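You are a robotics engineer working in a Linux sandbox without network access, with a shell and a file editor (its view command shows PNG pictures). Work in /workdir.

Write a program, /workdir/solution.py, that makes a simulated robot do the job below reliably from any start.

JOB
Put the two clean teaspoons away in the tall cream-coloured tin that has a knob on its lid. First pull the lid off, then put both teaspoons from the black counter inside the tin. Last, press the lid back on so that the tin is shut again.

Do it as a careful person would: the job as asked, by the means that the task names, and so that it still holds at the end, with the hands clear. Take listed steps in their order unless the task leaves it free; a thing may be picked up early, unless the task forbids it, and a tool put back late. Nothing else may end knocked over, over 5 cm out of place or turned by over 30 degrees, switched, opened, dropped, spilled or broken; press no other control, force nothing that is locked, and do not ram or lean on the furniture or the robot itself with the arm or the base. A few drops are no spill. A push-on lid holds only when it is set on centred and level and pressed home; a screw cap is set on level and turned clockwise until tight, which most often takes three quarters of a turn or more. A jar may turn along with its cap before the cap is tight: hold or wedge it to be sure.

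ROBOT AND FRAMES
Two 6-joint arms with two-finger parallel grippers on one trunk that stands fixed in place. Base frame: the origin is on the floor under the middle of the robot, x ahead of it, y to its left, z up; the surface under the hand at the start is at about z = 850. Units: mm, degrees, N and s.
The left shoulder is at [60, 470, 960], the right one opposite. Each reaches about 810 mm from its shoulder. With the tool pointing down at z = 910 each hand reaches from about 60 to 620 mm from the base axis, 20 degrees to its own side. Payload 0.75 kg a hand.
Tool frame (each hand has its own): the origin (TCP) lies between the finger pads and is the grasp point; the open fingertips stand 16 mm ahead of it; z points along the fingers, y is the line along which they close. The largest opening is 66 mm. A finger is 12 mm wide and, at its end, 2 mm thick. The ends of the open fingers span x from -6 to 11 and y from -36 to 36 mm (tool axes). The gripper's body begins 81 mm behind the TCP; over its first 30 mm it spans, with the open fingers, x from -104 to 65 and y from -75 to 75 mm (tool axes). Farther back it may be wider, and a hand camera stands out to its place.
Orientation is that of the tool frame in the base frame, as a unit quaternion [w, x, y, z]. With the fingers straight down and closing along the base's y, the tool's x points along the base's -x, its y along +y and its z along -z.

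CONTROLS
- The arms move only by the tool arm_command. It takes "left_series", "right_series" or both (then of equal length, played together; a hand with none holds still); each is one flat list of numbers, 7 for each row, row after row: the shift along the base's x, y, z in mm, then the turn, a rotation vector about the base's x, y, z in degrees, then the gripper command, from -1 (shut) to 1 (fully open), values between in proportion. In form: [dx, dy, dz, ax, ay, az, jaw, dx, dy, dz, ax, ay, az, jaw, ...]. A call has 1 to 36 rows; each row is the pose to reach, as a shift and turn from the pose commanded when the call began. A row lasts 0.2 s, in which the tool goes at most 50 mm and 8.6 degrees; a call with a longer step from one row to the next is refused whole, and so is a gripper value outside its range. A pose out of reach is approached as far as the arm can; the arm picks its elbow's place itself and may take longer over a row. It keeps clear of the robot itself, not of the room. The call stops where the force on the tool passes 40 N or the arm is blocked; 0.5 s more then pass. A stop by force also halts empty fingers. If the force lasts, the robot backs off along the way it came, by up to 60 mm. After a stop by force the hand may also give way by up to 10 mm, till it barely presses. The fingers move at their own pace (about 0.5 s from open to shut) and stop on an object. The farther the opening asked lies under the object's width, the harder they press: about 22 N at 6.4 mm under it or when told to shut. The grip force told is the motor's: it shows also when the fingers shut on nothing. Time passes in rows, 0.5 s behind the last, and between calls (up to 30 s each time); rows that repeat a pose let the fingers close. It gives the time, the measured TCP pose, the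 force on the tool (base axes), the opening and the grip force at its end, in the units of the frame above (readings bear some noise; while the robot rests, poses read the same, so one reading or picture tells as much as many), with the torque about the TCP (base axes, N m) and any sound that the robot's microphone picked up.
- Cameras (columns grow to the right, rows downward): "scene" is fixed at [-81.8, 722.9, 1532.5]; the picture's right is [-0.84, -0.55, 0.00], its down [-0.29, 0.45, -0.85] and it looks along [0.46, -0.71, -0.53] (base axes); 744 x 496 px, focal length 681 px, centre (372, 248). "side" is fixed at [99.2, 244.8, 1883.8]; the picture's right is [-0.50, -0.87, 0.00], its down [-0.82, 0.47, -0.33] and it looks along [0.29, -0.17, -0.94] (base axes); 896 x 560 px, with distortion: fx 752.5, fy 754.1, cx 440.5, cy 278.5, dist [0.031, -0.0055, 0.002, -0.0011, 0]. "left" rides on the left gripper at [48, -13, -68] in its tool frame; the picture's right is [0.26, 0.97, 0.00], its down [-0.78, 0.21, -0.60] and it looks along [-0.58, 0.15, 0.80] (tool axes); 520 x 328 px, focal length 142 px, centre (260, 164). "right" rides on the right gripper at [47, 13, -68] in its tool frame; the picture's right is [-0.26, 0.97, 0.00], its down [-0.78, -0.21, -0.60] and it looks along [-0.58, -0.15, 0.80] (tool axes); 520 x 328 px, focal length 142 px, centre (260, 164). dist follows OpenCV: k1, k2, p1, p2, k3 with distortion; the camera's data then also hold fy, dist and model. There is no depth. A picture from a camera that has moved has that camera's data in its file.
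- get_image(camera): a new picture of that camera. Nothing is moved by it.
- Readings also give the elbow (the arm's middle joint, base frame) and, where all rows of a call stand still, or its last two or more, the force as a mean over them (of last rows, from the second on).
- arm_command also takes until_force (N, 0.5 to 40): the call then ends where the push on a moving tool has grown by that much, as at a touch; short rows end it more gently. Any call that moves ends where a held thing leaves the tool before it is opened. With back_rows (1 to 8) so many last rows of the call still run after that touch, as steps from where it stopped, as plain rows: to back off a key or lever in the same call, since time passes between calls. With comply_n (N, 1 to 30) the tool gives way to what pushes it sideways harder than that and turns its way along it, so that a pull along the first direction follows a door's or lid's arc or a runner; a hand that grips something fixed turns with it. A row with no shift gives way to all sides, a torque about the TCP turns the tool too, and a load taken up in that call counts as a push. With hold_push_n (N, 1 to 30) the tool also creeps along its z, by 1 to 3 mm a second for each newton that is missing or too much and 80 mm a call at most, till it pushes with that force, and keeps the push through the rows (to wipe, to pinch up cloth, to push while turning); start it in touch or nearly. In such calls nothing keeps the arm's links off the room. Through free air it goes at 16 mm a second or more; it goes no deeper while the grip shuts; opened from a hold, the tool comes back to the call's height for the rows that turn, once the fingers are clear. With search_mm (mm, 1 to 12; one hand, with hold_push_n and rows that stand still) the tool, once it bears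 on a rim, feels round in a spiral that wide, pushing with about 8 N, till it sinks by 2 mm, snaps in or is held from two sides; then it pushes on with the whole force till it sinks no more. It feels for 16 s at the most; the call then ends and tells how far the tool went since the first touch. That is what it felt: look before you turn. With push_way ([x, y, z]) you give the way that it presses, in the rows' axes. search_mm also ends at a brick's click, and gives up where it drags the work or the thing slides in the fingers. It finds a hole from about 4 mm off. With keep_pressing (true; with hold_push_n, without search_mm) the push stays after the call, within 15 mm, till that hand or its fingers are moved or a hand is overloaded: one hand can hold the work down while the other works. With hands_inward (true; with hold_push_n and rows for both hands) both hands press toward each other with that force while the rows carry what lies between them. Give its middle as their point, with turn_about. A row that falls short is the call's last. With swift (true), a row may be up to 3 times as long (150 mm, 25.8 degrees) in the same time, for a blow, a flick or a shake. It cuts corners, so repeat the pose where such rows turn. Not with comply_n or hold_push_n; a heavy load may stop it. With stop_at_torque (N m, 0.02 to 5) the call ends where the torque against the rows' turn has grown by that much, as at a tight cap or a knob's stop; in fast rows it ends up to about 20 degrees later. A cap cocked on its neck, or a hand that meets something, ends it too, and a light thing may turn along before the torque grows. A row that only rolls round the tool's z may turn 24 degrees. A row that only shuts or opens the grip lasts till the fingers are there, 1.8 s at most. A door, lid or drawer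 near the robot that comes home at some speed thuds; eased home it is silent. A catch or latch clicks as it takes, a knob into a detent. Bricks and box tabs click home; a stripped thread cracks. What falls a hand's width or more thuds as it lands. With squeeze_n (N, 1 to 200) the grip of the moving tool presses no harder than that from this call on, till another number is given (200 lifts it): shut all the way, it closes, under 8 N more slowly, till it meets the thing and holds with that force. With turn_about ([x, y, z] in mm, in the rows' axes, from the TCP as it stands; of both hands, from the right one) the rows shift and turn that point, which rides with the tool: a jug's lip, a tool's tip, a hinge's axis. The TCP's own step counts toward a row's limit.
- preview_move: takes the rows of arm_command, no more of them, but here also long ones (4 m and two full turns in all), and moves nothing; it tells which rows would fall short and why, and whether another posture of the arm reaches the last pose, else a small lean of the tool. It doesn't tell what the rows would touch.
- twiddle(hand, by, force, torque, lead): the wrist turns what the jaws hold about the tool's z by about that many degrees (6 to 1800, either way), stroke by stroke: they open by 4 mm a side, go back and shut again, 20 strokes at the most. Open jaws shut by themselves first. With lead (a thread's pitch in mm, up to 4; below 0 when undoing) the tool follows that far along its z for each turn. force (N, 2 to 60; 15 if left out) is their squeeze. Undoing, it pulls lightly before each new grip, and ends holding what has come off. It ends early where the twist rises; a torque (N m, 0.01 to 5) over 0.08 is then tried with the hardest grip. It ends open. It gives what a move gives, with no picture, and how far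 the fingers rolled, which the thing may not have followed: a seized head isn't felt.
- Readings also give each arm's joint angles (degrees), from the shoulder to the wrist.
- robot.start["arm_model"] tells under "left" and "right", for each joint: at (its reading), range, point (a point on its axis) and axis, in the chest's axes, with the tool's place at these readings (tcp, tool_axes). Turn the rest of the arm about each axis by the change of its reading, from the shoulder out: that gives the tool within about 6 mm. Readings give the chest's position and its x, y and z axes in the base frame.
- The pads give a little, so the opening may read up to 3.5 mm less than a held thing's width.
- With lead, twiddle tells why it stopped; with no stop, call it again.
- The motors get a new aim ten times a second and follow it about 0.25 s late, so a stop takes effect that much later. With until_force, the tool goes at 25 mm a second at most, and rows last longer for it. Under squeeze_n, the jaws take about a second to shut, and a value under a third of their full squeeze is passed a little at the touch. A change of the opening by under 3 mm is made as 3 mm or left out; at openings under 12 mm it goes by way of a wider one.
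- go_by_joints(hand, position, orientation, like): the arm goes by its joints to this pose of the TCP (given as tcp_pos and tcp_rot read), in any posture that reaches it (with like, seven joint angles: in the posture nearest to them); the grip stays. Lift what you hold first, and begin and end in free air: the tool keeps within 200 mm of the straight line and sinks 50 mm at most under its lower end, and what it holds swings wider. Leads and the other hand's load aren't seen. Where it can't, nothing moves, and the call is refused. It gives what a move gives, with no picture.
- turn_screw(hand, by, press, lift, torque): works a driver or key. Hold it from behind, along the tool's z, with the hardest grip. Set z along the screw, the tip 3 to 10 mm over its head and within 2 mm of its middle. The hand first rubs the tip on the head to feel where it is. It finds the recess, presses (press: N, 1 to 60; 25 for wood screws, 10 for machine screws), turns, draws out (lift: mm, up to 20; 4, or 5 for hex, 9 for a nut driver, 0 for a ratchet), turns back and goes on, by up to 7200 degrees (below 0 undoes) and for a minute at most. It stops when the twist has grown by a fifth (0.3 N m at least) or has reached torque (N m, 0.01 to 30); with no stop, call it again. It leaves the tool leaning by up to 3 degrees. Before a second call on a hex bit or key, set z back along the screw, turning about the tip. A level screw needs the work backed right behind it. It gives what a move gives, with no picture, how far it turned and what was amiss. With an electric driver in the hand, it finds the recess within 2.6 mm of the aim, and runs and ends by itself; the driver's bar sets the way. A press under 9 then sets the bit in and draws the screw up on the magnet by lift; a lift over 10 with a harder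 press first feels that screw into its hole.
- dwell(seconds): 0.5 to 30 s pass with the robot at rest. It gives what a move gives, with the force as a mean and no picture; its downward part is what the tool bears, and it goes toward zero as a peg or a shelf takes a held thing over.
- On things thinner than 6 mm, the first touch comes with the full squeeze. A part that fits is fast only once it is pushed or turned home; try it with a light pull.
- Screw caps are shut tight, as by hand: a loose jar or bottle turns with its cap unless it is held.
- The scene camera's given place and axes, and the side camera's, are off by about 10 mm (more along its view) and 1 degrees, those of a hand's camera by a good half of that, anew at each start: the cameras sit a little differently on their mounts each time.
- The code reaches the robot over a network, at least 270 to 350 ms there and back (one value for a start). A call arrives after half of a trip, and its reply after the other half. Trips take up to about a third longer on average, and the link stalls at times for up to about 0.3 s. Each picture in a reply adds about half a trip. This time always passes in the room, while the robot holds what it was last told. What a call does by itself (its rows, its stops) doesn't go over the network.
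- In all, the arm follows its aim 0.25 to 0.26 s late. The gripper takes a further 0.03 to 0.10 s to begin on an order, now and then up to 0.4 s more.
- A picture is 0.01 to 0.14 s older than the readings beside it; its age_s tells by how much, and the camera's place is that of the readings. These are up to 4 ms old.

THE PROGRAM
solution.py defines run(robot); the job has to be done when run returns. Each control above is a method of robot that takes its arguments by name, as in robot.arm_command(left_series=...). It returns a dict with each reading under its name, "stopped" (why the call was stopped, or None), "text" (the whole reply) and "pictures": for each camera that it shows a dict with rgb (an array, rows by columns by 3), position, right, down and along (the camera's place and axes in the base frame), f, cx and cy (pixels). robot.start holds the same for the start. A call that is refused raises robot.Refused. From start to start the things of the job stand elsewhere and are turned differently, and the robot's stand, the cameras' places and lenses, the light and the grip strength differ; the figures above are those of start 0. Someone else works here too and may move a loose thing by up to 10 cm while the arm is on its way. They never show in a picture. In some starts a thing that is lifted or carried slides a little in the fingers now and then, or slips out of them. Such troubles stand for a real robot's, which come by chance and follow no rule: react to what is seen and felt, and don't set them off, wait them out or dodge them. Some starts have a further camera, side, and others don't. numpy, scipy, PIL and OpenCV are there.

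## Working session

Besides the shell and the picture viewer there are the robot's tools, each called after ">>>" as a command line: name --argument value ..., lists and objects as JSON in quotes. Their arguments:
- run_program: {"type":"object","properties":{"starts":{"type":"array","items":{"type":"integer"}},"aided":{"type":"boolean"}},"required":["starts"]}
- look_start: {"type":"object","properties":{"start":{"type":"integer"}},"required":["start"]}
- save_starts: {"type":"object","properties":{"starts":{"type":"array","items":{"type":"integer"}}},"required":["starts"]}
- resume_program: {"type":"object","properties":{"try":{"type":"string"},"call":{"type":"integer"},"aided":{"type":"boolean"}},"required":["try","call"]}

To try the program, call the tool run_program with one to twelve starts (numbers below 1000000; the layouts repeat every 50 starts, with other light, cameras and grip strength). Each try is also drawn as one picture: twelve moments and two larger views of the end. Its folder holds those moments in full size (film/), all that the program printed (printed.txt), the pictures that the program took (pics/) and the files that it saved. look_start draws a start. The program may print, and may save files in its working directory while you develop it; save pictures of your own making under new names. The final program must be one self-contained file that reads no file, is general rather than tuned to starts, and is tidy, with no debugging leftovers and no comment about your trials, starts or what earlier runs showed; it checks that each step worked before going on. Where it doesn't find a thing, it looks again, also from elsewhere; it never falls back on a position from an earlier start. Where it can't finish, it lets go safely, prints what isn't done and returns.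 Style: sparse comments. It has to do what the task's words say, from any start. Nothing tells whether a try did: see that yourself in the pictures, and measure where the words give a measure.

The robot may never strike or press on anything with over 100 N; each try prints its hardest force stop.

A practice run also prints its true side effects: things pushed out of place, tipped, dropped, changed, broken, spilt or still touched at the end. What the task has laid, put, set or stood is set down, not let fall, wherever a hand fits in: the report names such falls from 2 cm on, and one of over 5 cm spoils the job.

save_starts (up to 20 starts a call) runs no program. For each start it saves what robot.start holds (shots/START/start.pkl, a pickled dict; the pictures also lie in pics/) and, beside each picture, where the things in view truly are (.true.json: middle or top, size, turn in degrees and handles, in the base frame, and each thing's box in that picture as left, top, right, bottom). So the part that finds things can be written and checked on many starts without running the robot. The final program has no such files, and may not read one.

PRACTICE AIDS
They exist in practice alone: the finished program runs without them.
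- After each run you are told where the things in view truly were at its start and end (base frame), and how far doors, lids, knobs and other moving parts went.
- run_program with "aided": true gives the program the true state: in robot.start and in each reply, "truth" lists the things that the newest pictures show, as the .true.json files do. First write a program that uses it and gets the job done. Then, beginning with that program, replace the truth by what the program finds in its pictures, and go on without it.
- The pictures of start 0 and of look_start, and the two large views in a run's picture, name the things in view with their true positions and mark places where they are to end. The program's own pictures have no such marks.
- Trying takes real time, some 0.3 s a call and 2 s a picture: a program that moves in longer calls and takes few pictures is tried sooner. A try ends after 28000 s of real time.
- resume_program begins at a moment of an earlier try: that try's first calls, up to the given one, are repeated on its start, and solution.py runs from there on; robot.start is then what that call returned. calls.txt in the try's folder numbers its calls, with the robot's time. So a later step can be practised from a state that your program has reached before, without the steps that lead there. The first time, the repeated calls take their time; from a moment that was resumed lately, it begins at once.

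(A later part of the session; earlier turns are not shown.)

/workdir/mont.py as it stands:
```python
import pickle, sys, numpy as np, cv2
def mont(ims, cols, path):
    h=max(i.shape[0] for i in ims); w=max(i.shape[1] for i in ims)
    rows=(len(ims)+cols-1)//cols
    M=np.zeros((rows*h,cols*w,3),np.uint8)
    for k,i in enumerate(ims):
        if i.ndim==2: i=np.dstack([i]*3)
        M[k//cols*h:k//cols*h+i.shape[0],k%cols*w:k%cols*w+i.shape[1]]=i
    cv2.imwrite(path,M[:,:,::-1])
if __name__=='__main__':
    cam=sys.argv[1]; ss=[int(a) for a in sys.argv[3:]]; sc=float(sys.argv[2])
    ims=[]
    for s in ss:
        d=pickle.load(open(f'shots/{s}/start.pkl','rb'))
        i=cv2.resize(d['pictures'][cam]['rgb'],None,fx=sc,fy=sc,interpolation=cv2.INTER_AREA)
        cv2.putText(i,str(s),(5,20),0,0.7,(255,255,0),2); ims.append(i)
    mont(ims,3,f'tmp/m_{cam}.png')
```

View /workdir/tmp/m_scene.png

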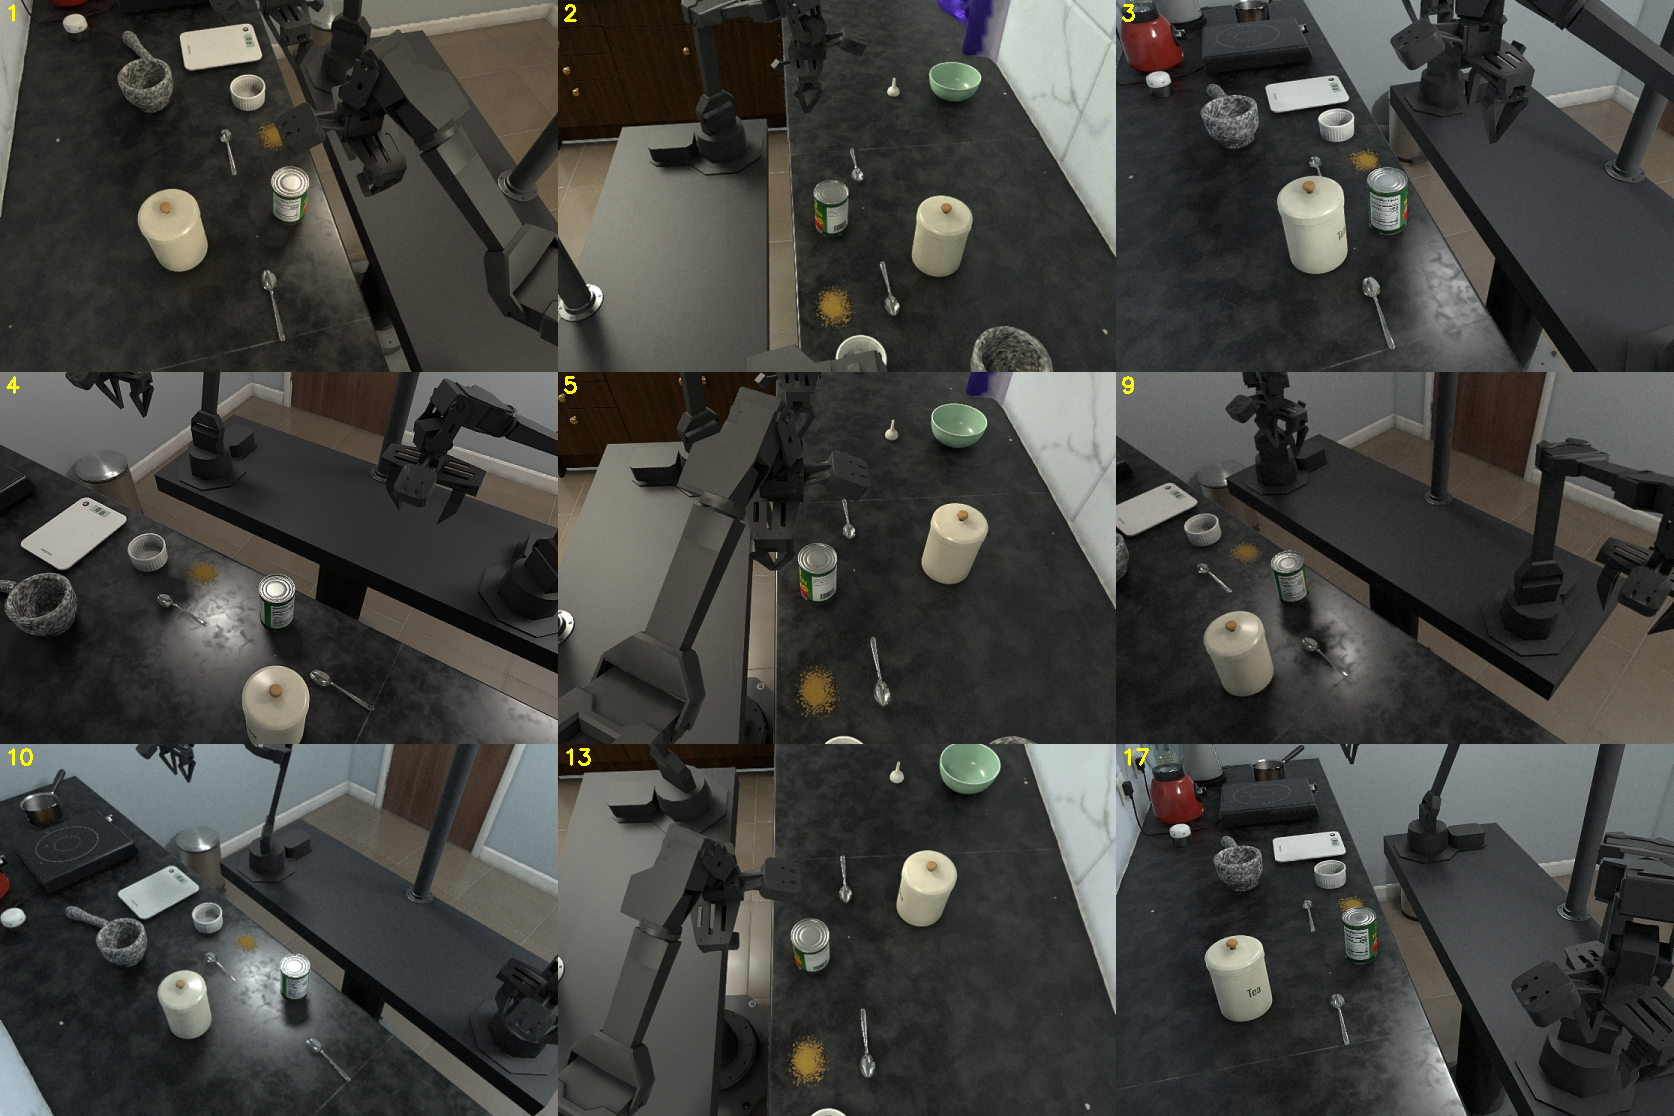

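View /workdir/tmp/m_side.png

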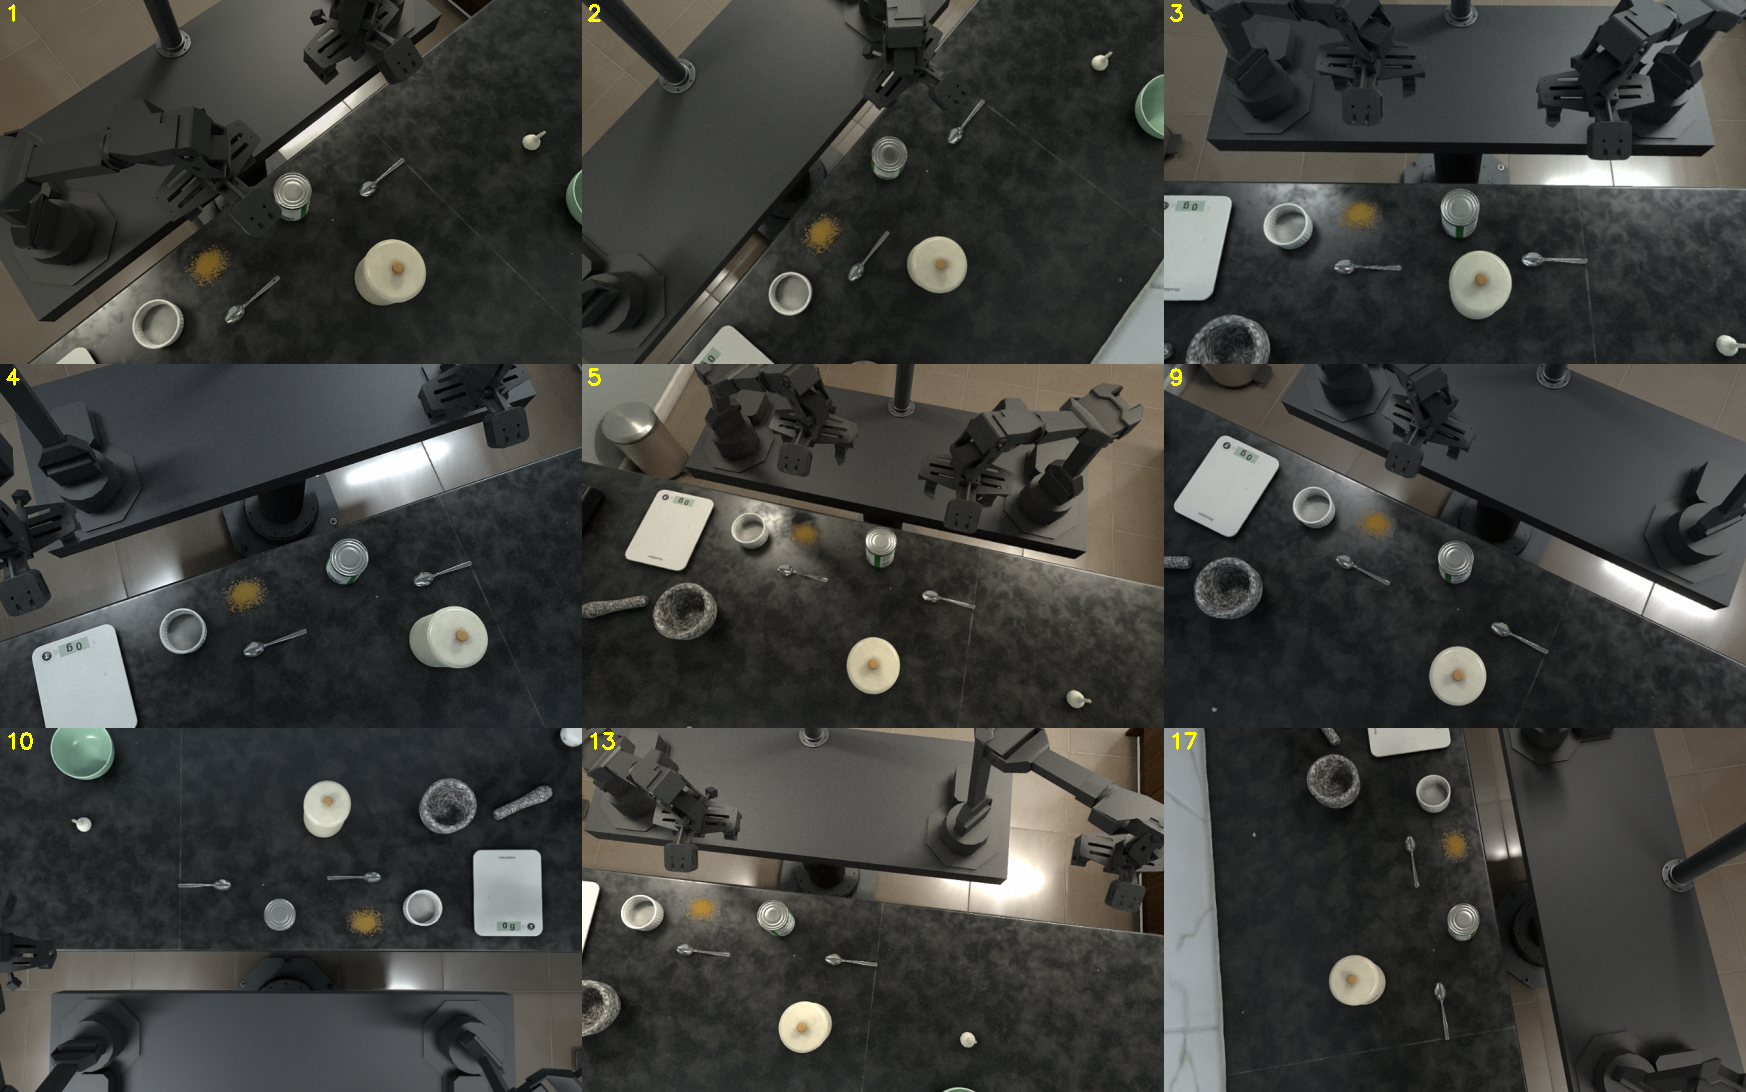

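```bash
cd /workdir; mkdir -p dev; cat > dev/lib0.py <<'E'
import math, pickle
import numpy as np
import cv2
from scipy.spatial.transform import Rotation as Rot

SH = {"left": np.array([60., 470., 960.]), "right": np.array([60., -470., 960.])}

def tool(az, tilt):
    a, t = math.radians(az), math.radians(tilt)
    z = np.array([math.sin(t)*math.cos(a), math.sin(t)*math.sin(a), -math.cos(t)])
    y = np.array([-math.sin(a), math.cos(a), 0])
    return np.column_stack([np.cross(y, z), y, z])

def azim(h, p):
    return math.degrees(math.atan2(p[1]-SH[h][1], p[0]-SH[h][0]))

class B:
    def __init__(s, robot):
        s.r = robot; s.last = dict(robot.start); s.jaw = {"left": 1., "right": 1.}; s.log = []; s.n = 0
    def upd(s, r, tag=""):
        s.last.update(r); s.n += 1
        s.log.append((tag, r))
        return r
    def pos(s, h): return np.array(s.last[h+"_tcp_pos"], float)
    def rot(s, h):
        w, x, y, z = s.last[h+"_tcp_rot"]; return Rot.from_quat([x, y, z, w]).as_matrix()
    def show(s, h, tag=""):
        l = s.last; R = s.rot(h)
        print(f"[{s.n}] {tag} t={l['t']} {h} p={l[h+'_tcp_pos']} tilt={math.degrees(math.acos(-R[2,2])):.1f} az={math.degrees(math.atan2(-R[0,1],R[1,1])):.1f} F={l[h+'_wrist_force']} M={l[h+'_moment']} w={l[h+'_grip_width']} g={l[h+'_grasp_force']} q={l[h+'_joint angles']} stop={l.get('stopped')}")
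    def rel(s, h, d, rv=(0,0,0), jaw=None, v=30., w=7., hold=0, tag="", **kw):
        d = np.array(d, float); rv = np.array(rv, float)
        if jaw is not None: s.jaw[h] = jaw
        n = max(1, math.ceil(np.linalg.norm(d)/v), math.ceil(np.linalg.norm(rv)/w))
        n = min(n, 36-hold)
        rows = []
        for i in list(range(1, n+1)) + [n]*hold:
            rows += list(d*i/n) + list(rv*i/n) + [s.jaw[h]]
        r = s.upd(s.r.arm_command(**{h+"_series": [float(x) for x in rows]}, **kw), tag)
        s.show(h, tag)
        return r
    def to(s, h, p, R=None, **kw):
        rv = np.zeros(3) if R is None else Rot.from_matrix(R @ s.rot(h).T).as_rotvec(degrees=True)
        return s.rel(h, np.array(p)-s.pos(h), rv, **kw)
    def img(s, c):
        r = s.upd(s.r.get_image(camera=c), "img"); return r["pictures"][c]
    def truth(s, name):
        return [t for t in s.last["truth"] if t["name"] == name]
    def save(s):
        pickle.dump(s.log, open("log.pkl", "wb"))
E
cat > dev/e1.py <<'E'
def run(robot):
    b = B(robot)
    print(type(robot.start["truth"]), robot.start["truth"])
    tin = np.array(b.truth("tea canister")[0]["centre"])
    h = min(SH, key=lambda k: np.linalg.norm((tin-SH[k])[:2]))
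    k = np.array([tin[0], tin[1], 1008.])
    R = tool(azim(h, k), 52)
    r = b.to(h, k - 70*R[:,2] + [0,0,20], R, tag="pre")
    print(r["text"]); print(r.keys(), r["pictures"].keys())
    b.to(h, k - 70*R[:,2] + [0,0,20], R, tag="pre2")
    r = b.r.get_image(camera=h); print(r["text"], r.keys())
    b.to(h, k - 30*R[:,2], R, tag="near")
    b.to(h, k - 30*R[:,2], R, tag="near")
    b.img(h); b.img("scene"); b.img("side")
    b.to(h, k - 5*R[:,2], R, tag="at", v=10)
    b.img(h); b.img("scene")
    b.rel(h, (0,0,0), jaw=-1, hold=3, tag="shut")
    b.img(h)
    for i in range(6):
        b.rel(h, (0,0,8), v=4, tag="lift")
        b.img("scene")
        print([(t["name"], t["centre"], t["tilt"]) for t in b.last["truth"] if t["name"] in ("lid", "tea canister")])
    b.img(h); b.img("side")
    b.save()
E
cat dev/lib0.py dev/e1.py > solution.py
```

```text
(no output)
```

>>> run_program --starts '[1]' --aided true

```text
start 1: the program ran to its end; ended at 25 s after 27 calls; force stops 0; side effects: tea canister/cap is still touched; picture: runs/004_start1/film.png
truly, at the start (base frame, mm): tea canister middle [569.0, -12.0, 917.0], turned 75.0 degrees; teaspoon middle [410.0, 150.0, 857.0], turned -90.0 degrees; teaspoon middle [430.0, -240.0, 857.0], turned -90.0 degrees; can of tomatoes middle [330.0, -50.0, 905.0], turned -90.0 degrees; lid middle [569.0, -12.0, 993.0], turned 75.0 degrees; ramekin middle [350.0, -410.0, 873.0], turned -90.0 degrees
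truly, at the end (base frame, mm): tea canister middle [570.0, -15.0, 917.0], turned 75.0 degrees; teaspoon middle [410.0, 150.0, 857.0], turned -90.0 degrees; teaspoon middle [430.0, -240.0, 857.0], turned -90.0 degrees; lid middle [574.0, -16.0, 1032.0], turned 76.0 degrees; can of tomatoes middle [330.0, -50.0, 905.0], turned -90.0 degrees
ct_keys([])
[2] pre2 t=3.8 right p=[528.9, -50.0, 1070.6] tilt=52.2 az=42.0 F=[-12.6, -11.8, -3.0] M=[-0.25, 0.42, 0.05] w=66.0 g=0.0 q=[41.7, 23.1, 0.0, 70.7, 0.7, 34.0, -0.5] stop=None
taken dict_keys(['stopped', 'text', 'taken', 'truth', 'pictures'])
[3] near t=5.5 right p=[549.2, -31.2, 1026.8] tilt=52.1 az=41.8 F=[-13.2, -13.1, -2.7] M=[-0.25, 0.37, 0.01] w=66.0 g=0.0 q=[41.9, 30.2, 0.0, 67.3, -0.1, 30.4, 0.1] stop=None
[4] near t=6.5 right p=[553.6, -26.5, 1028.1] tilt=52.7 az=41.9 F=[-15.4, -14.8, -3.4] M=[0.37, -0.28, -0.03] w=66.0 g=0.0 q=[42.0, 31.3, 0.0, 65.6, -0.3, 30.5, 0.2] stop=None
[8] at t=9.5 right p=[565.9, -13.0, 1018.7] tilt=52.8 az=42.3 F=[-16.6, -15.4, -0.8] M=[0.3, -0.32, 0.0] w=66.0 g=0.1 q=[42.0, 35.9, 0.0, 59.5, 0.8, 31.9, -0.7] stop=None
[11] shut t=12.5 right p=[563.2, -9.0, 1019.8] tilt=52.7 az=42.5 F=[-7.8, -6.3, 3.9] M=[-0.08, 0.36, 0.0] w=20.0 g=31.8 q=[42.4, 36.1, 0.0, 59.0, 0.8, 32.3, -0.5] stop=None
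[13] lift t=14.3 right p=[562.9, -9.7, 1019.6] tilt=52.1 az=42.6 F=[-18.5, -14.8, -4.9] M=[0.46, -0.31, 0.01] w=20.0 g=31.8 q=[42.4, 36.2, 0.0, 58.5, 0.7, 33.3, -0.5] stop=None
[('tea canister', [571.0, -15.0, 919.0], 1), ('lid', [573.0, -16.0, 994.0], 1)]
[15] lift t=16.0 right p=[563.7, -10.2, 1023.0] tilt=51.6 az=42.6 F=[-18.2, -15.0, -4.9] M=[0.35, -0.25, -0.01] w=20.0 g=32.3 q=[42.3, 36.5, 0.0, 57.2, 0.6, 34.9, -0.5] stop=None
[('tea canister', [571.0, -15.0, 918.0], 1), ('lid', [573.0, -16.0, 997.0], 1)]
[17] lift t=17.8 right p=[563.7, -10.4, 1028.3] tilt=51.4 az=42.5 F=[-15.4, -14.4, -6.4] M=[0.33, -0.22, 0.03] w=20.0 g=31.7 q=[42.3, 36.5, 0.0, 56.0, 0.6, 36.2, -0.5] stop=None
[('tea canister', [571.0, -15.0, 918.0], 1), ('lid', [573.0, -16.0, 1003.0], 2)]
[19] lift t=19.4 right p=[564.5, -11.0, 1035.6] tilt=51.3 az=42.6 F=[-14.0, -13.4, -7.4] M=[0.33, -0.23, 0.01] w=20.0 g=32.1 q=[42.2, 36.5, 0.0, 54.6, 0.5, 37.7, -0.6] stop=None
[('tea canister', [570.0, -15.0, 917.0], 0), ('lid', [573.0, -17.0, 1010.0], 2)]
[21] lift t=21.2 right p=[564.6, -11.1, 1044.4] tilt=51.4 az=42.5 F=[-15.8, -13.8, -6.9] M=[0.3, -0.27, 0.01] w=20.0 g=32.6 q=[42.2, 36.5, 0.0, 52.9, 0.5, 39.3, -0.5] stop=None
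[('tea canister', [570.0, -15.0, 917.0], 0), ('lid', [574.0, -17.0, 1019.0], 1)]
[23] lift t=23.0 right p=[565.0, -10.9, 1057.3] tilt=51.9 az=42.6 F=[-20.0, -18.2, -7.8] M=[0.34, -0.27, 0.05] w=20.0 g=31.6 q=[42.2, 36.4, 0.0, 50.7, 0.5, 41.1, -0.5] stop=None
[('tea canister', [570.0, -15.0, 917.0], 0), ('lid', [574.0, -16.0, 1032.0], 1)]
```

View /workdir/runs/004_start1/film.png

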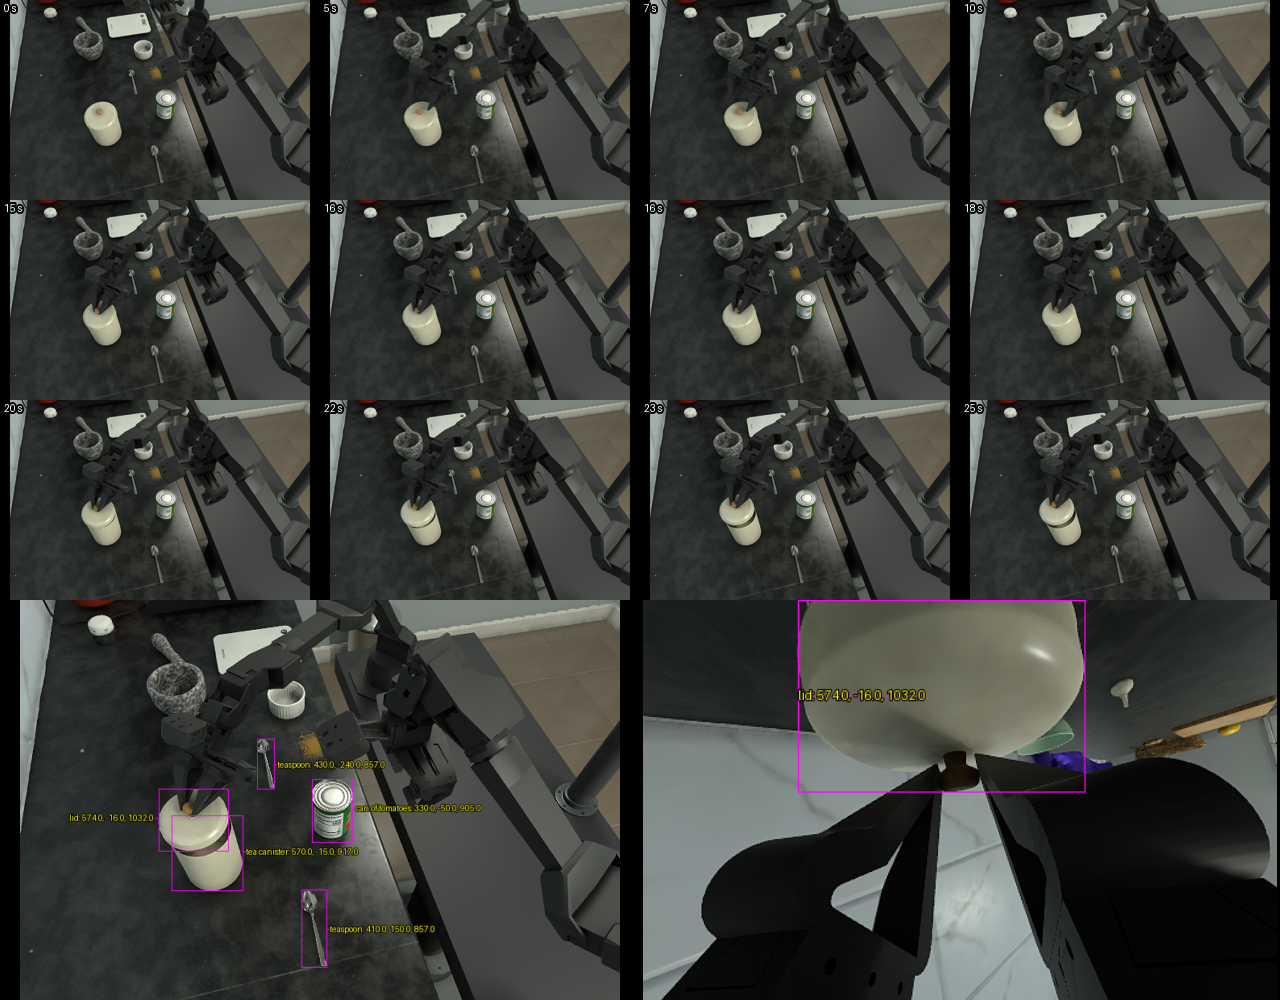

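```bash
cd /workdir; ls -R runs/004_start1 | head -90; head -c 4500 runs/004_start1/printed.txt | tail -c 2500; cat runs/004_start1/calls.txt | cut -c1-150 | head
```

```text
runs/004_start1:
calls.txt
film
film.png
log.pkl
pics
printed.txt
solution.py

runs/004_start1/film:
00_0s.png
01_5s.png
02_7s.png
03_10s.png
04_15s.png
05_16s.png
06_16s.png
07_18s.png
08_20s.png
09_22s.png
10_23s.png
11_25s.png

runs/004_start1/pics:
000_left.json
000_left.png
000_right.json
000_right.png
000_scene.json
000_scene.png
000_side.json
000_side.png
003_right.json
003_right.png
007_right.json
007_right.png
008_scene.json
008_scene.png
009_side.json
009_side.png
011_right.json
011_right.png
012_scene.json
012_scene.png
014_right.json
014_right.png
016_scene.json
016_scene.png
018_scene.json
018_scene.png
020_scene.json
020_scene.png
022_scene.json
022_scene.png
024_scene.json
024_scene.png
026_scene.json
026_scene.png
027_right.json
027_right.png
028_side.json
028_side.png
eft_grip_width', 'left_grasp_force', 'left_joint angles', 'left_elbow', 'right_tcp_pos', 'right_tcp_rot', 'right_wrist_force', 'right_moment', 'right_grip_width', 'right_grasp_force', 'right_joint angles', 'right_elbow', "right joints allow a turn about the tool's z of", 'chest position', 'chest axes', 'truth', 'pictures']) dict_keys([])
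[2] pre2 t=3.8 right p=[528.9, -50.0, 1070.6] tilt=52.2 az=42.0 F=[-12.6, -11.8, -3.0] M=[-0.25, 0.42, 0.05] w=66.0 g=0.0 q=[41.7, 23.1, 0.0, 70.7, 0.7, 34.0, -0.5] stop=None
taken dict_keys(['stopped', 'text', 'taken', 'truth', 'pictures'])
[3] near t=5.5 right p=[549.2, -31.2, 1026.8] tilt=52.1 az=41.8 F=[-13.2, -13.1, -2.7] M=[-0.25, 0.37, 0.01] w=66.0 g=0.0 q=[41.9, 30.2, 0.0, 67.3, -0.1, 30.4, 0.1] stop=None
[4] near t=6.5 right p=[553.6, -26.5, 1028.1] tilt=52.7 az=41.9 F=[-15.4, -14.8, -3.4] M=[0.37, -0.28, -0.03] w=66.0 g=0.0 q=[42.0, 31.3, 0.0, 65.6, -0.3, 30.5, 0.2] stop=None
[8] at t=9.5 right p=[565.9, -13.0, 1018.7] tilt=52.8 az=42.3 F=[-16.6, -15.4, -0.8] M=[0.3, -0.32, 0.0] w=66.0 g=0.1 q=[42.0, 35.9, 0.0, 59.5, 0.8, 31.9, -0.7] stop=None
[11] shut t=12.5 right p=[563.2, -9.0, 1019.8] tilt=52.7 az=42.5 F=[-7.8, -6.3, 3.9] M=[-0.08, 0.36, 0.0] w=20.0 g=31.8 q=[42.4, 36.1, 0.0, 59.0, 0.8, 32.3, -0.5] stop=None
[13] lift t=14.3 right p=[562.9, -9.7, 1019.6] tilt=52.1 az=42.6 F=[-18.5, -14.8, -4.9] M=[0.46, -0.31, 0.01] w=20.0 g=31.8 q=[42.4, 36.2, 0.0, 58.5, 0.7, 33.3, -0.5] stop=None
[('tea canister', [571.0, -15.0, 919.0], 1), ('lid', [573.0, -16.0, 994.0], 1)]
[15] lift t=16.0 right p=[563.7, -10.2, 1023.0] tilt=51.6 az=42.6 F=[-18.2, -15.0, -4.9] M=[0.35, -0.25, -0.01] w=20.0 g=32.3 q=[42.3, 36.5, 0.0, 57.2, 0.6, 34.9, -0.5] stop=None
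[('tea canister', [571.0, -15.0, 918.0], 1), ('lid', [573.0, -16.0, 997.0], 1)]
[17] lift t=17.8 right p=[563.7, -10.4, 1028.3] tilt=51.4 az=42.5 F=[-15.4, -14.4, -6.4] M=[0.33, -0.22, 0.03] w=20.0 g=31.7 q=[42.3, 36.5, 0.0, 56.0, 0.6, 36.2, -0.5] stop=None
[('tea canister', [571.0, -15.0, 918.0], 1), ('lid', [573.0, -16.0, 1003.0], 2)]
[19] lift t=19.4 right p=[564.5, -11.0, 1035.6] tilt=51.3 az=42.6 F=[-14.0, -13.4, -7.4] M=[0.33, -0.23, 0.01] w=20.0 g=32.1 q=[42.2, 36.5, 0.0, 54.6, 0.5, 37.7, -0.6] stop=None
[('tea canister', [570.0, -15.0, 917.0], 0), ('lid', [573.0, -17.0, 1010.0], 2)]
[21] lift t=21.2 right p=[564.6, -11.1, 1044.4] tilt=51.4 az=42.5 F=[-15.8, -13.8, -6.9] M=[0.3, -0.27, 0.01] w=20.0 g=32.6 q=[42.2, 36.5, 0.0, 52.9, 0.5, 39.3, -0.5] stop=None
[('tea canis1 2.7 s arm_command
2 3.8 s arm_command
3 4.1 s get_image
4 5.5 s arm_command
5 6.5 s arm_command
6 6.8 s get_image
7 7.3 s get_image
8 7.9 s get_image
9 9.5 s arm_command
10 9.8 s get_image
```

```bash
cd /workdir; cat > show.py <<'E'
import sys, cv2, glob, os, numpy as np
from mont import mont
# usage: show.py run cols scale pattern...
run=sys.argv[1]; cols=int(sys.argv[2]); sc=float(sys.argv[3]); ims=[]
d=glob.glob(f'runs/{run}*')[0]
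for p in sys.argv[4:]:
    for f in sorted(glob.glob(f'{d}/pics/{p}*.png')+glob.glob(f'{d}/{p}*.png')):
        i=cv2.imread(f)[:,:,::-1]
        g=float(os.environ.get('G',1))
        if g!=1: i=(255*(i/255.)**g).astype(np.uint8)
        i=np.ascontiguousarray(cv2.resize(i,None,fx=sc,fy=sc,interpolation=cv2.INTER_CUBIC if sc>1 else cv2.INTER_AREA))
        cv2.putText(i,os.path.basename(f)[:-4],(5,18),0,0.55,(255,255,0),1); ims.append(i)
mont(ims,cols,'tmp/s.png')
E
G=0.7 python3 show.py 004 2 1.6 003 007 011 014 027_r 000_right; head -c 2100 runs/004_start1/printed.txt | tail -c 1000
```

```text
9, 0.0, 71.0, 1.5, 35.2, -1.6] stop=None
t: 2.7
left_tcp_pos: [273.2, 98.6, 1170.6]
left_tcp_rot: [-0.004, 0.0, 1.0, 0.004]
left_wrist_force: [5.1, -11.0, 10.9]
left_moment: [0.26, 0.19, -0.02]
left_grip_width: 66.0
left_grasp_force: 0.1
left_joint angles: [60.1, 24.2, 0.0, 33.3, 0.1, 123.1, 60.1]
left_elbow: [148.1, 316.0, 1208.9]
right_tcp_pos: [524.9, -50.8, 1066.3]
right_tcp_rot: [0.4, -0.327, 0.842, 0.158]
right_wrist_force: [-12.0, -9.8, -3.5]
right_moment: [-0.31, 0.19, 0.01]
right_grip_width: 66.0
right_grasp_force: 0.1
right_joint angles: [41.8, 22.9, 0.0, 71.0, 1.5, 35.2, -1.6]
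right_elbow: [187.9, -356.0, 1213.1]
right joints allow a turn about the tool's z of: [170.0, -170.0]
chest position: [0.0, -0.1, 960.0]
chest axes: [[1.0, 0.0, 0.0], [0.0, 1.0, 0.0], [0.0, 0.0, 1.0]]
dict_keys(['stopped', 'text', 't', 'left_tcp_pos', 'left_tcp_rot', 'left_wrist_force', 'left_moment', 'left_grip_width', 'left_grasp_force', 'left_joint angles', 'left_elbow', 'right_tcp_pos', 'right_tcp_
```

View /workdir/tmp/s.png

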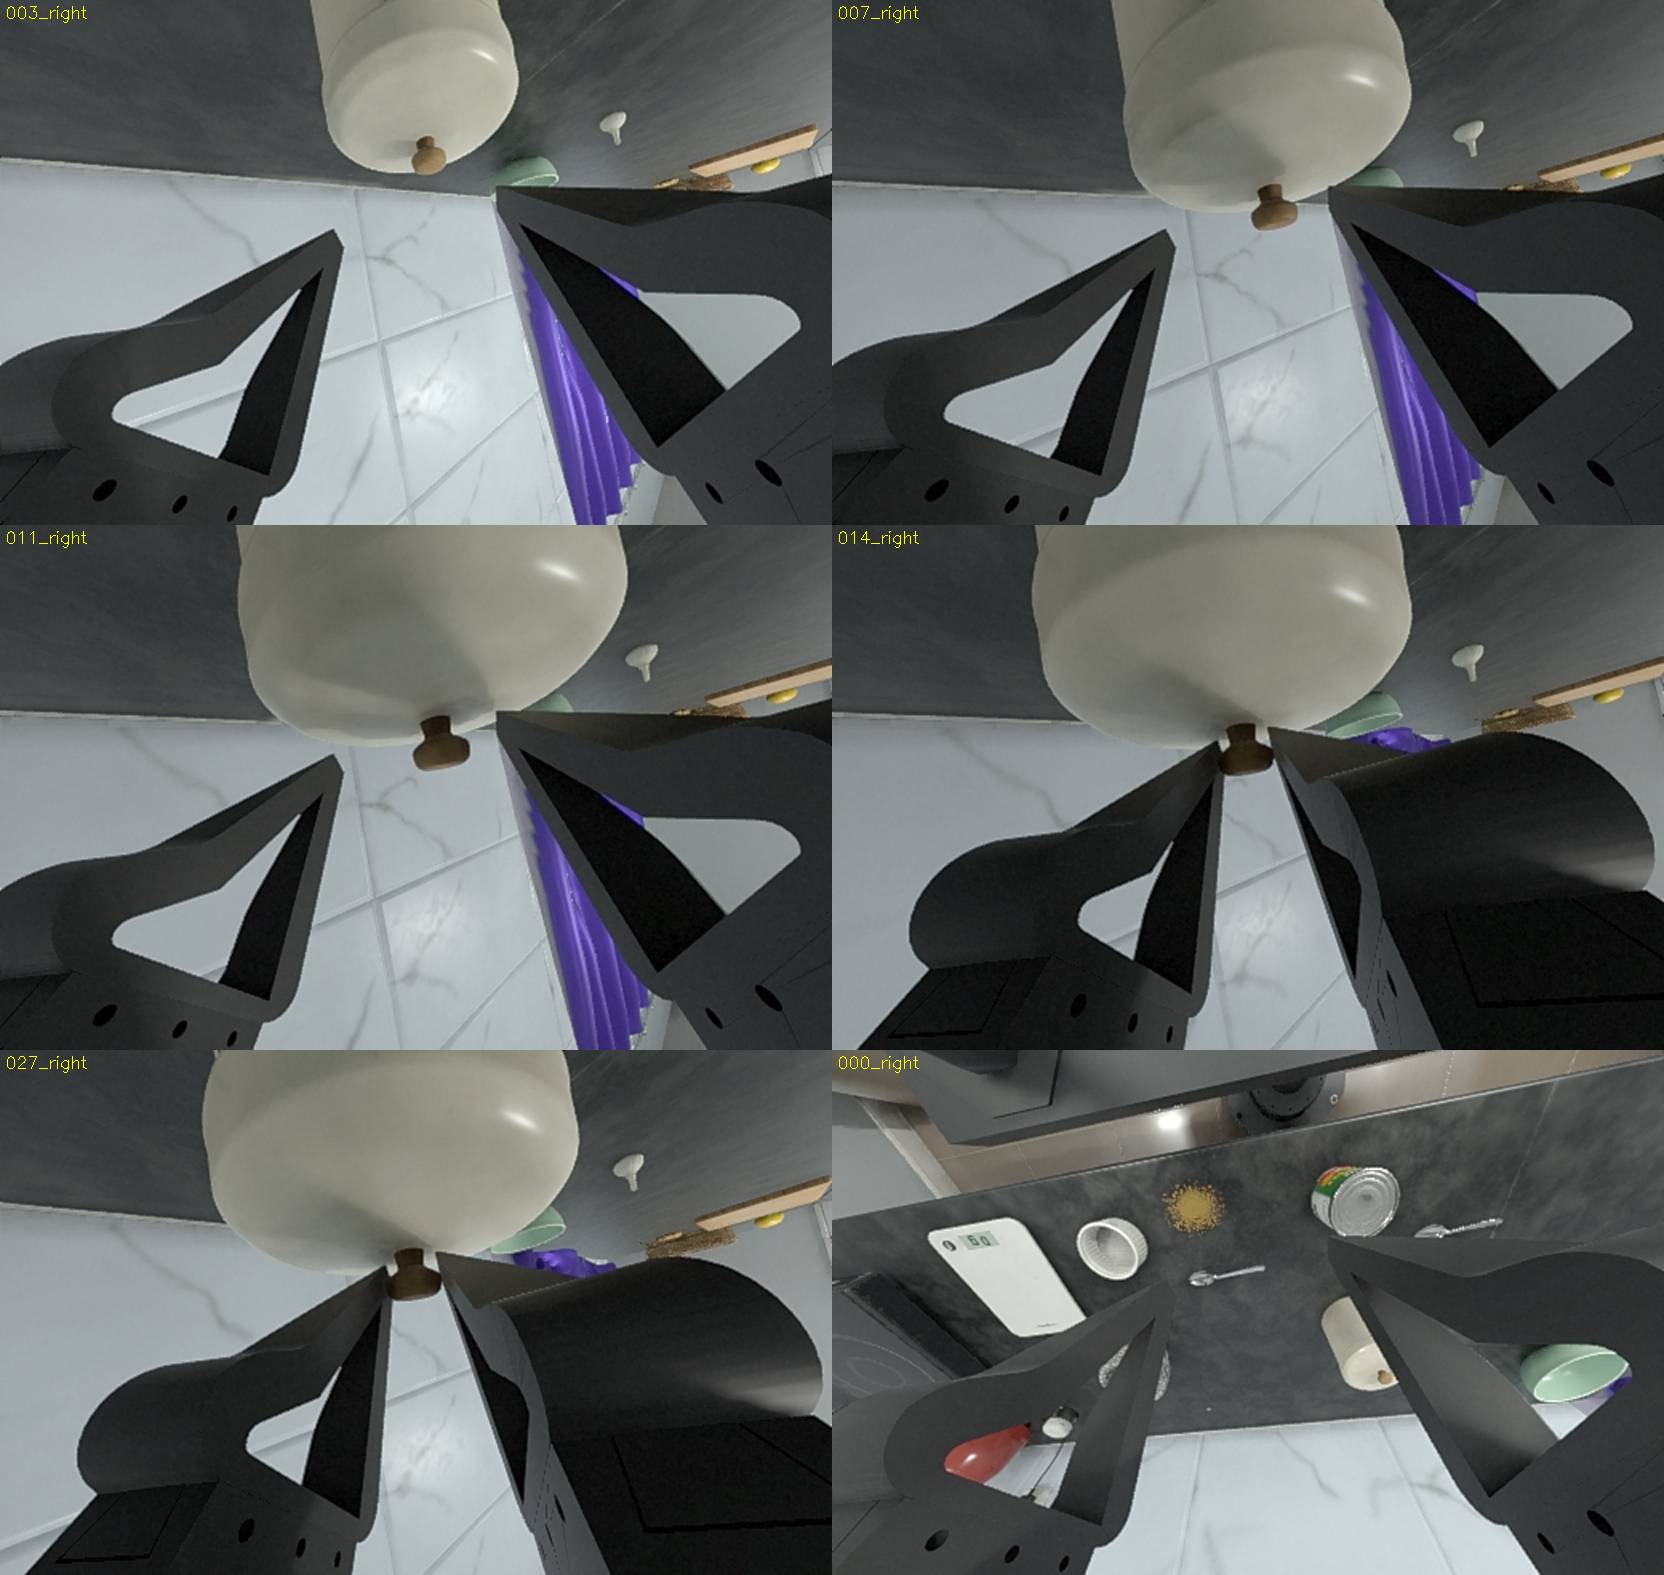

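```bash
cd /workdir; tail -4 runs/004_start1/calls.txt; cat > dev/e2.py <<'E'
def run(robot):
    b = B(robot); h = "right"; b.jaw[h] = -1
    b.rel(h, (0,0,0), tag="read")
    def st():
        b.img("scene")
        t = b.truth("tea canister")[0]; l = b.truth("lid")[0]
        print("    tin", t["centre"], t["tilt"], "lid", l["centre"], l["tilt"], l["foot_top_z"], l["handles"], {k: v for k, v in l.items() if k not in ("name","centre","size","yaw","tilt","foot_top_z","handles","box")})
        return np.array(t["centre"]), np.array(l["centre"])
    t, l = st()
    b.rel(h, (0,0,-18), v=5, tag="down")
    for i in range(3):
        t, l = st()
        b.rel(h, (t[0]-l[0], t[1]-l[1], 0), tag="align")
    t, l = st()
    for i in range(8):
        r = b.rel(h, (0,0,-6), v=2, tag="down")
        print([x for x in r["text"].split("\n") if not x.startswith(("left","right","chest","t:"))])
        st()
    b.img(h)
    b.rel(h, (0,0,8), tag="up")
    b.rel(h, (0,0,0), jaw=1, hold=3, tag="open")
    b.rel(h, (-20,-20,50), tag="up")
    st()
    b.save()
E
cat dev/lib0.py dev/e2.py > solution.py
```

```text
24 23.0 s arm_command
25 23.3 s get_image
26 23.8 s get_image
27 24.3 s get_image
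```

>>> resume_program --try "004_start1" --call 27 --aided true

```text
start 1: the program ran to its end; ended at 54 s after 31 calls; force stops 0; side effects: none; picture: runs/005_start1/film.png
truly, at the start (base frame, mm): tea canister middle [569.0, -12.0, 917.0], turned 75.0 degrees; teaspoon middle [410.0, 150.0, 857.0], turned -90.0 degrees; teaspoon middle [430.0, -240.0, 857.0], turned -90.0 degrees; can of tomatoes middle [330.0, -50.0, 905.0], turned -90.0 degrees; lid middle [569.0, -12.0, 993.0], turned 75.0 degrees; ramekin middle [350.0, -410.0, 873.0], turned -90.0 degrees
truly, at the end (base frame, mm): tea canister middle [566.0, -12.0, 917.0], turned 76.0 degrees; teaspoon middle [410.0, 150.0, 857.0], turned -90.0 degrees; teaspoon middle [430.0, -240.0, 857.0], turned -90.0 degrees; lid middle [566.0, -12.0, 993.0], turned 75.0 degrees; can of tomatoes middle [330.0, -50.0, 905.0], turned -90.0 degrees
, 0.04] w=20.0 g=31.6 q=[43.2, 35.3, 0.0, 58.2, -1.3, 34.2, 2.7] stop=None
[]
    tin [568.0, -12.0, 920.0] 3 lid [567.0, -12.0, 1005.0] 3 [979.0, 1031.0] [[567.0, -13.0, 1022.0]] {}
[15] down t=38.1 right p=[555.1, -7.9, 1021.4] tilt=51.9 az=42.1 F=[8.7, 7.2, 7.4] M=[-0.3, 0.4, -0.05] w=20.0 g=32.3 q=[43.3, 35.1, 0.0, 59.9, -1.5, 33.2, 2.1] stop=None
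[]
    tin [566.0, -13.0, 918.0] 0 lid [565.0, -14.0, 995.0] 3 [969.0, 1021.0] [[565.0, -15.0, 1013.0]] {}
[17] down t=40.2 right p=[555.3, -7.0, 1020.7] tilt=52.3 az=42.3 F=[8.6, 6.4, 8.0] M=[-0.42, 0.39, -0.08] w=20.0 g=32.1 q=[43.3, 35.1, 0.0, 60.3, -1.7, 32.3, 1.9] stop=None
[]
    tin [566.0, -13.0, 917.0] 0 lid [565.0, -13.0, 995.0] 3 [969.0, 1020.0] [[566.0, -14.0, 1012.0]] {}
[19] down t=42.1 right p=[555.7, -5.9, 1018.7] tilt=52.8 az=42.5 F=[10.5, 9.4, 10.6] M=[-0.43, 0.32, -0.01] w=20.0 g=31.6 q=[43.4, 35.1, 0.0, 60.9, -1.8, 31.2, 1.7] stop=None
['heard: snap']
    tin [566.0, -13.0, 917.0] 0 lid [566.0, -13.0, 993.0] 1 [970.0, 1016.0] [[566.0, -13.0, 1010.0]] {}
[21] down t=44.1 right p=[555.6, -5.7, 1018.6] tilt=53.6 az=42.5 F=[11.4, 11.6, 14.4] M=[-0.43, 0.35, 0.0] w=20.0 g=31.5 q=[43.4, 34.9, 0.0, 61.8, -1.8, 29.9, 1.9] stop=None
[]
    tin [566.0, -13.0, 917.0] 0 lid [566.0, -13.0, 993.0] 1 [970.0, 1016.0] [[566.0, -13.0, 1010.0]] {}
[23] down t=46.1 right p=[555.6, -5.5, 1018.5] tilt=54.0 az=42.4 F=[10.5, 9.1, 16.5] M=[-0.37, 0.37, -0.03] w=20.0 g=31.9 q=[43.4, 34.7, 0.0, 62.4, -1.9, 28.9, 2.0] stop=None
[]
    tin [566.0, -12.0, 917.0] 0 lid [566.0, -12.0, 993.0] 1 [970.0, 1016.0] [[566.0, -13.0, 1010.0]] {}
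[25] down t=48.0 right p=[555.1, -5.5, 1018.4] tilt=54.8 az=42.4 F=[9.5, 10.1, 16.8] M=[-0.41, 0.35, 0.03] w=20.0 g=31.6 q=[43.4, 34.4, 0.0, 63.4, -1.9, 27.5, 2.2] stop=None
[]
    tin [566.0, -12.0, 917.0] 0 lid [566.0, -12.0, 993.0] 1 [970.0, 1016.0] [[566.0, -12.0, 1010.0]] {}
[28] up t=50.1 right p=[554.8, -5.7, 1018.7] tilt=54.4 az=42.4 F=[-7.6, -7.7, 3.4] M=[0.38, -0.52, 0.03] w=20.0 g=32.0 q=[43.4, 34.3, 0.0, 63.1, -1.9, 28.1, 2.1] stop=None
[29] open t=52.0 right p=[553.4, -5.4, 1015.2] tilt=53.6 az=42.1 F=[-3.7, -4.4, 6.2] M=[0.42, 0.0, -0.02] w=66.0 g=0.1 q=[43.5, 34.6, 0.0, 62.9, -1.5, 28.9, 2.7] stop=None
[30] up t=53.3 right p=[535.6, -22.2, 1028.4] tilt=50.2 az=42.1 F=[17.1, 15.2, -0.7] M=[0.36, -0.2, 0.01] w=66.0 g=0.1 q=[43.6, 30.0, 0.0, 66.4, -1.8, 33.3, 2.4] stop=None
    tin [566.0, -12.0, 917.0] 0 lid [566.0, -12.0, 993.0] 0 [971.0, 1015.0] [[566.0, -12.0, 1010.0]] {}
```

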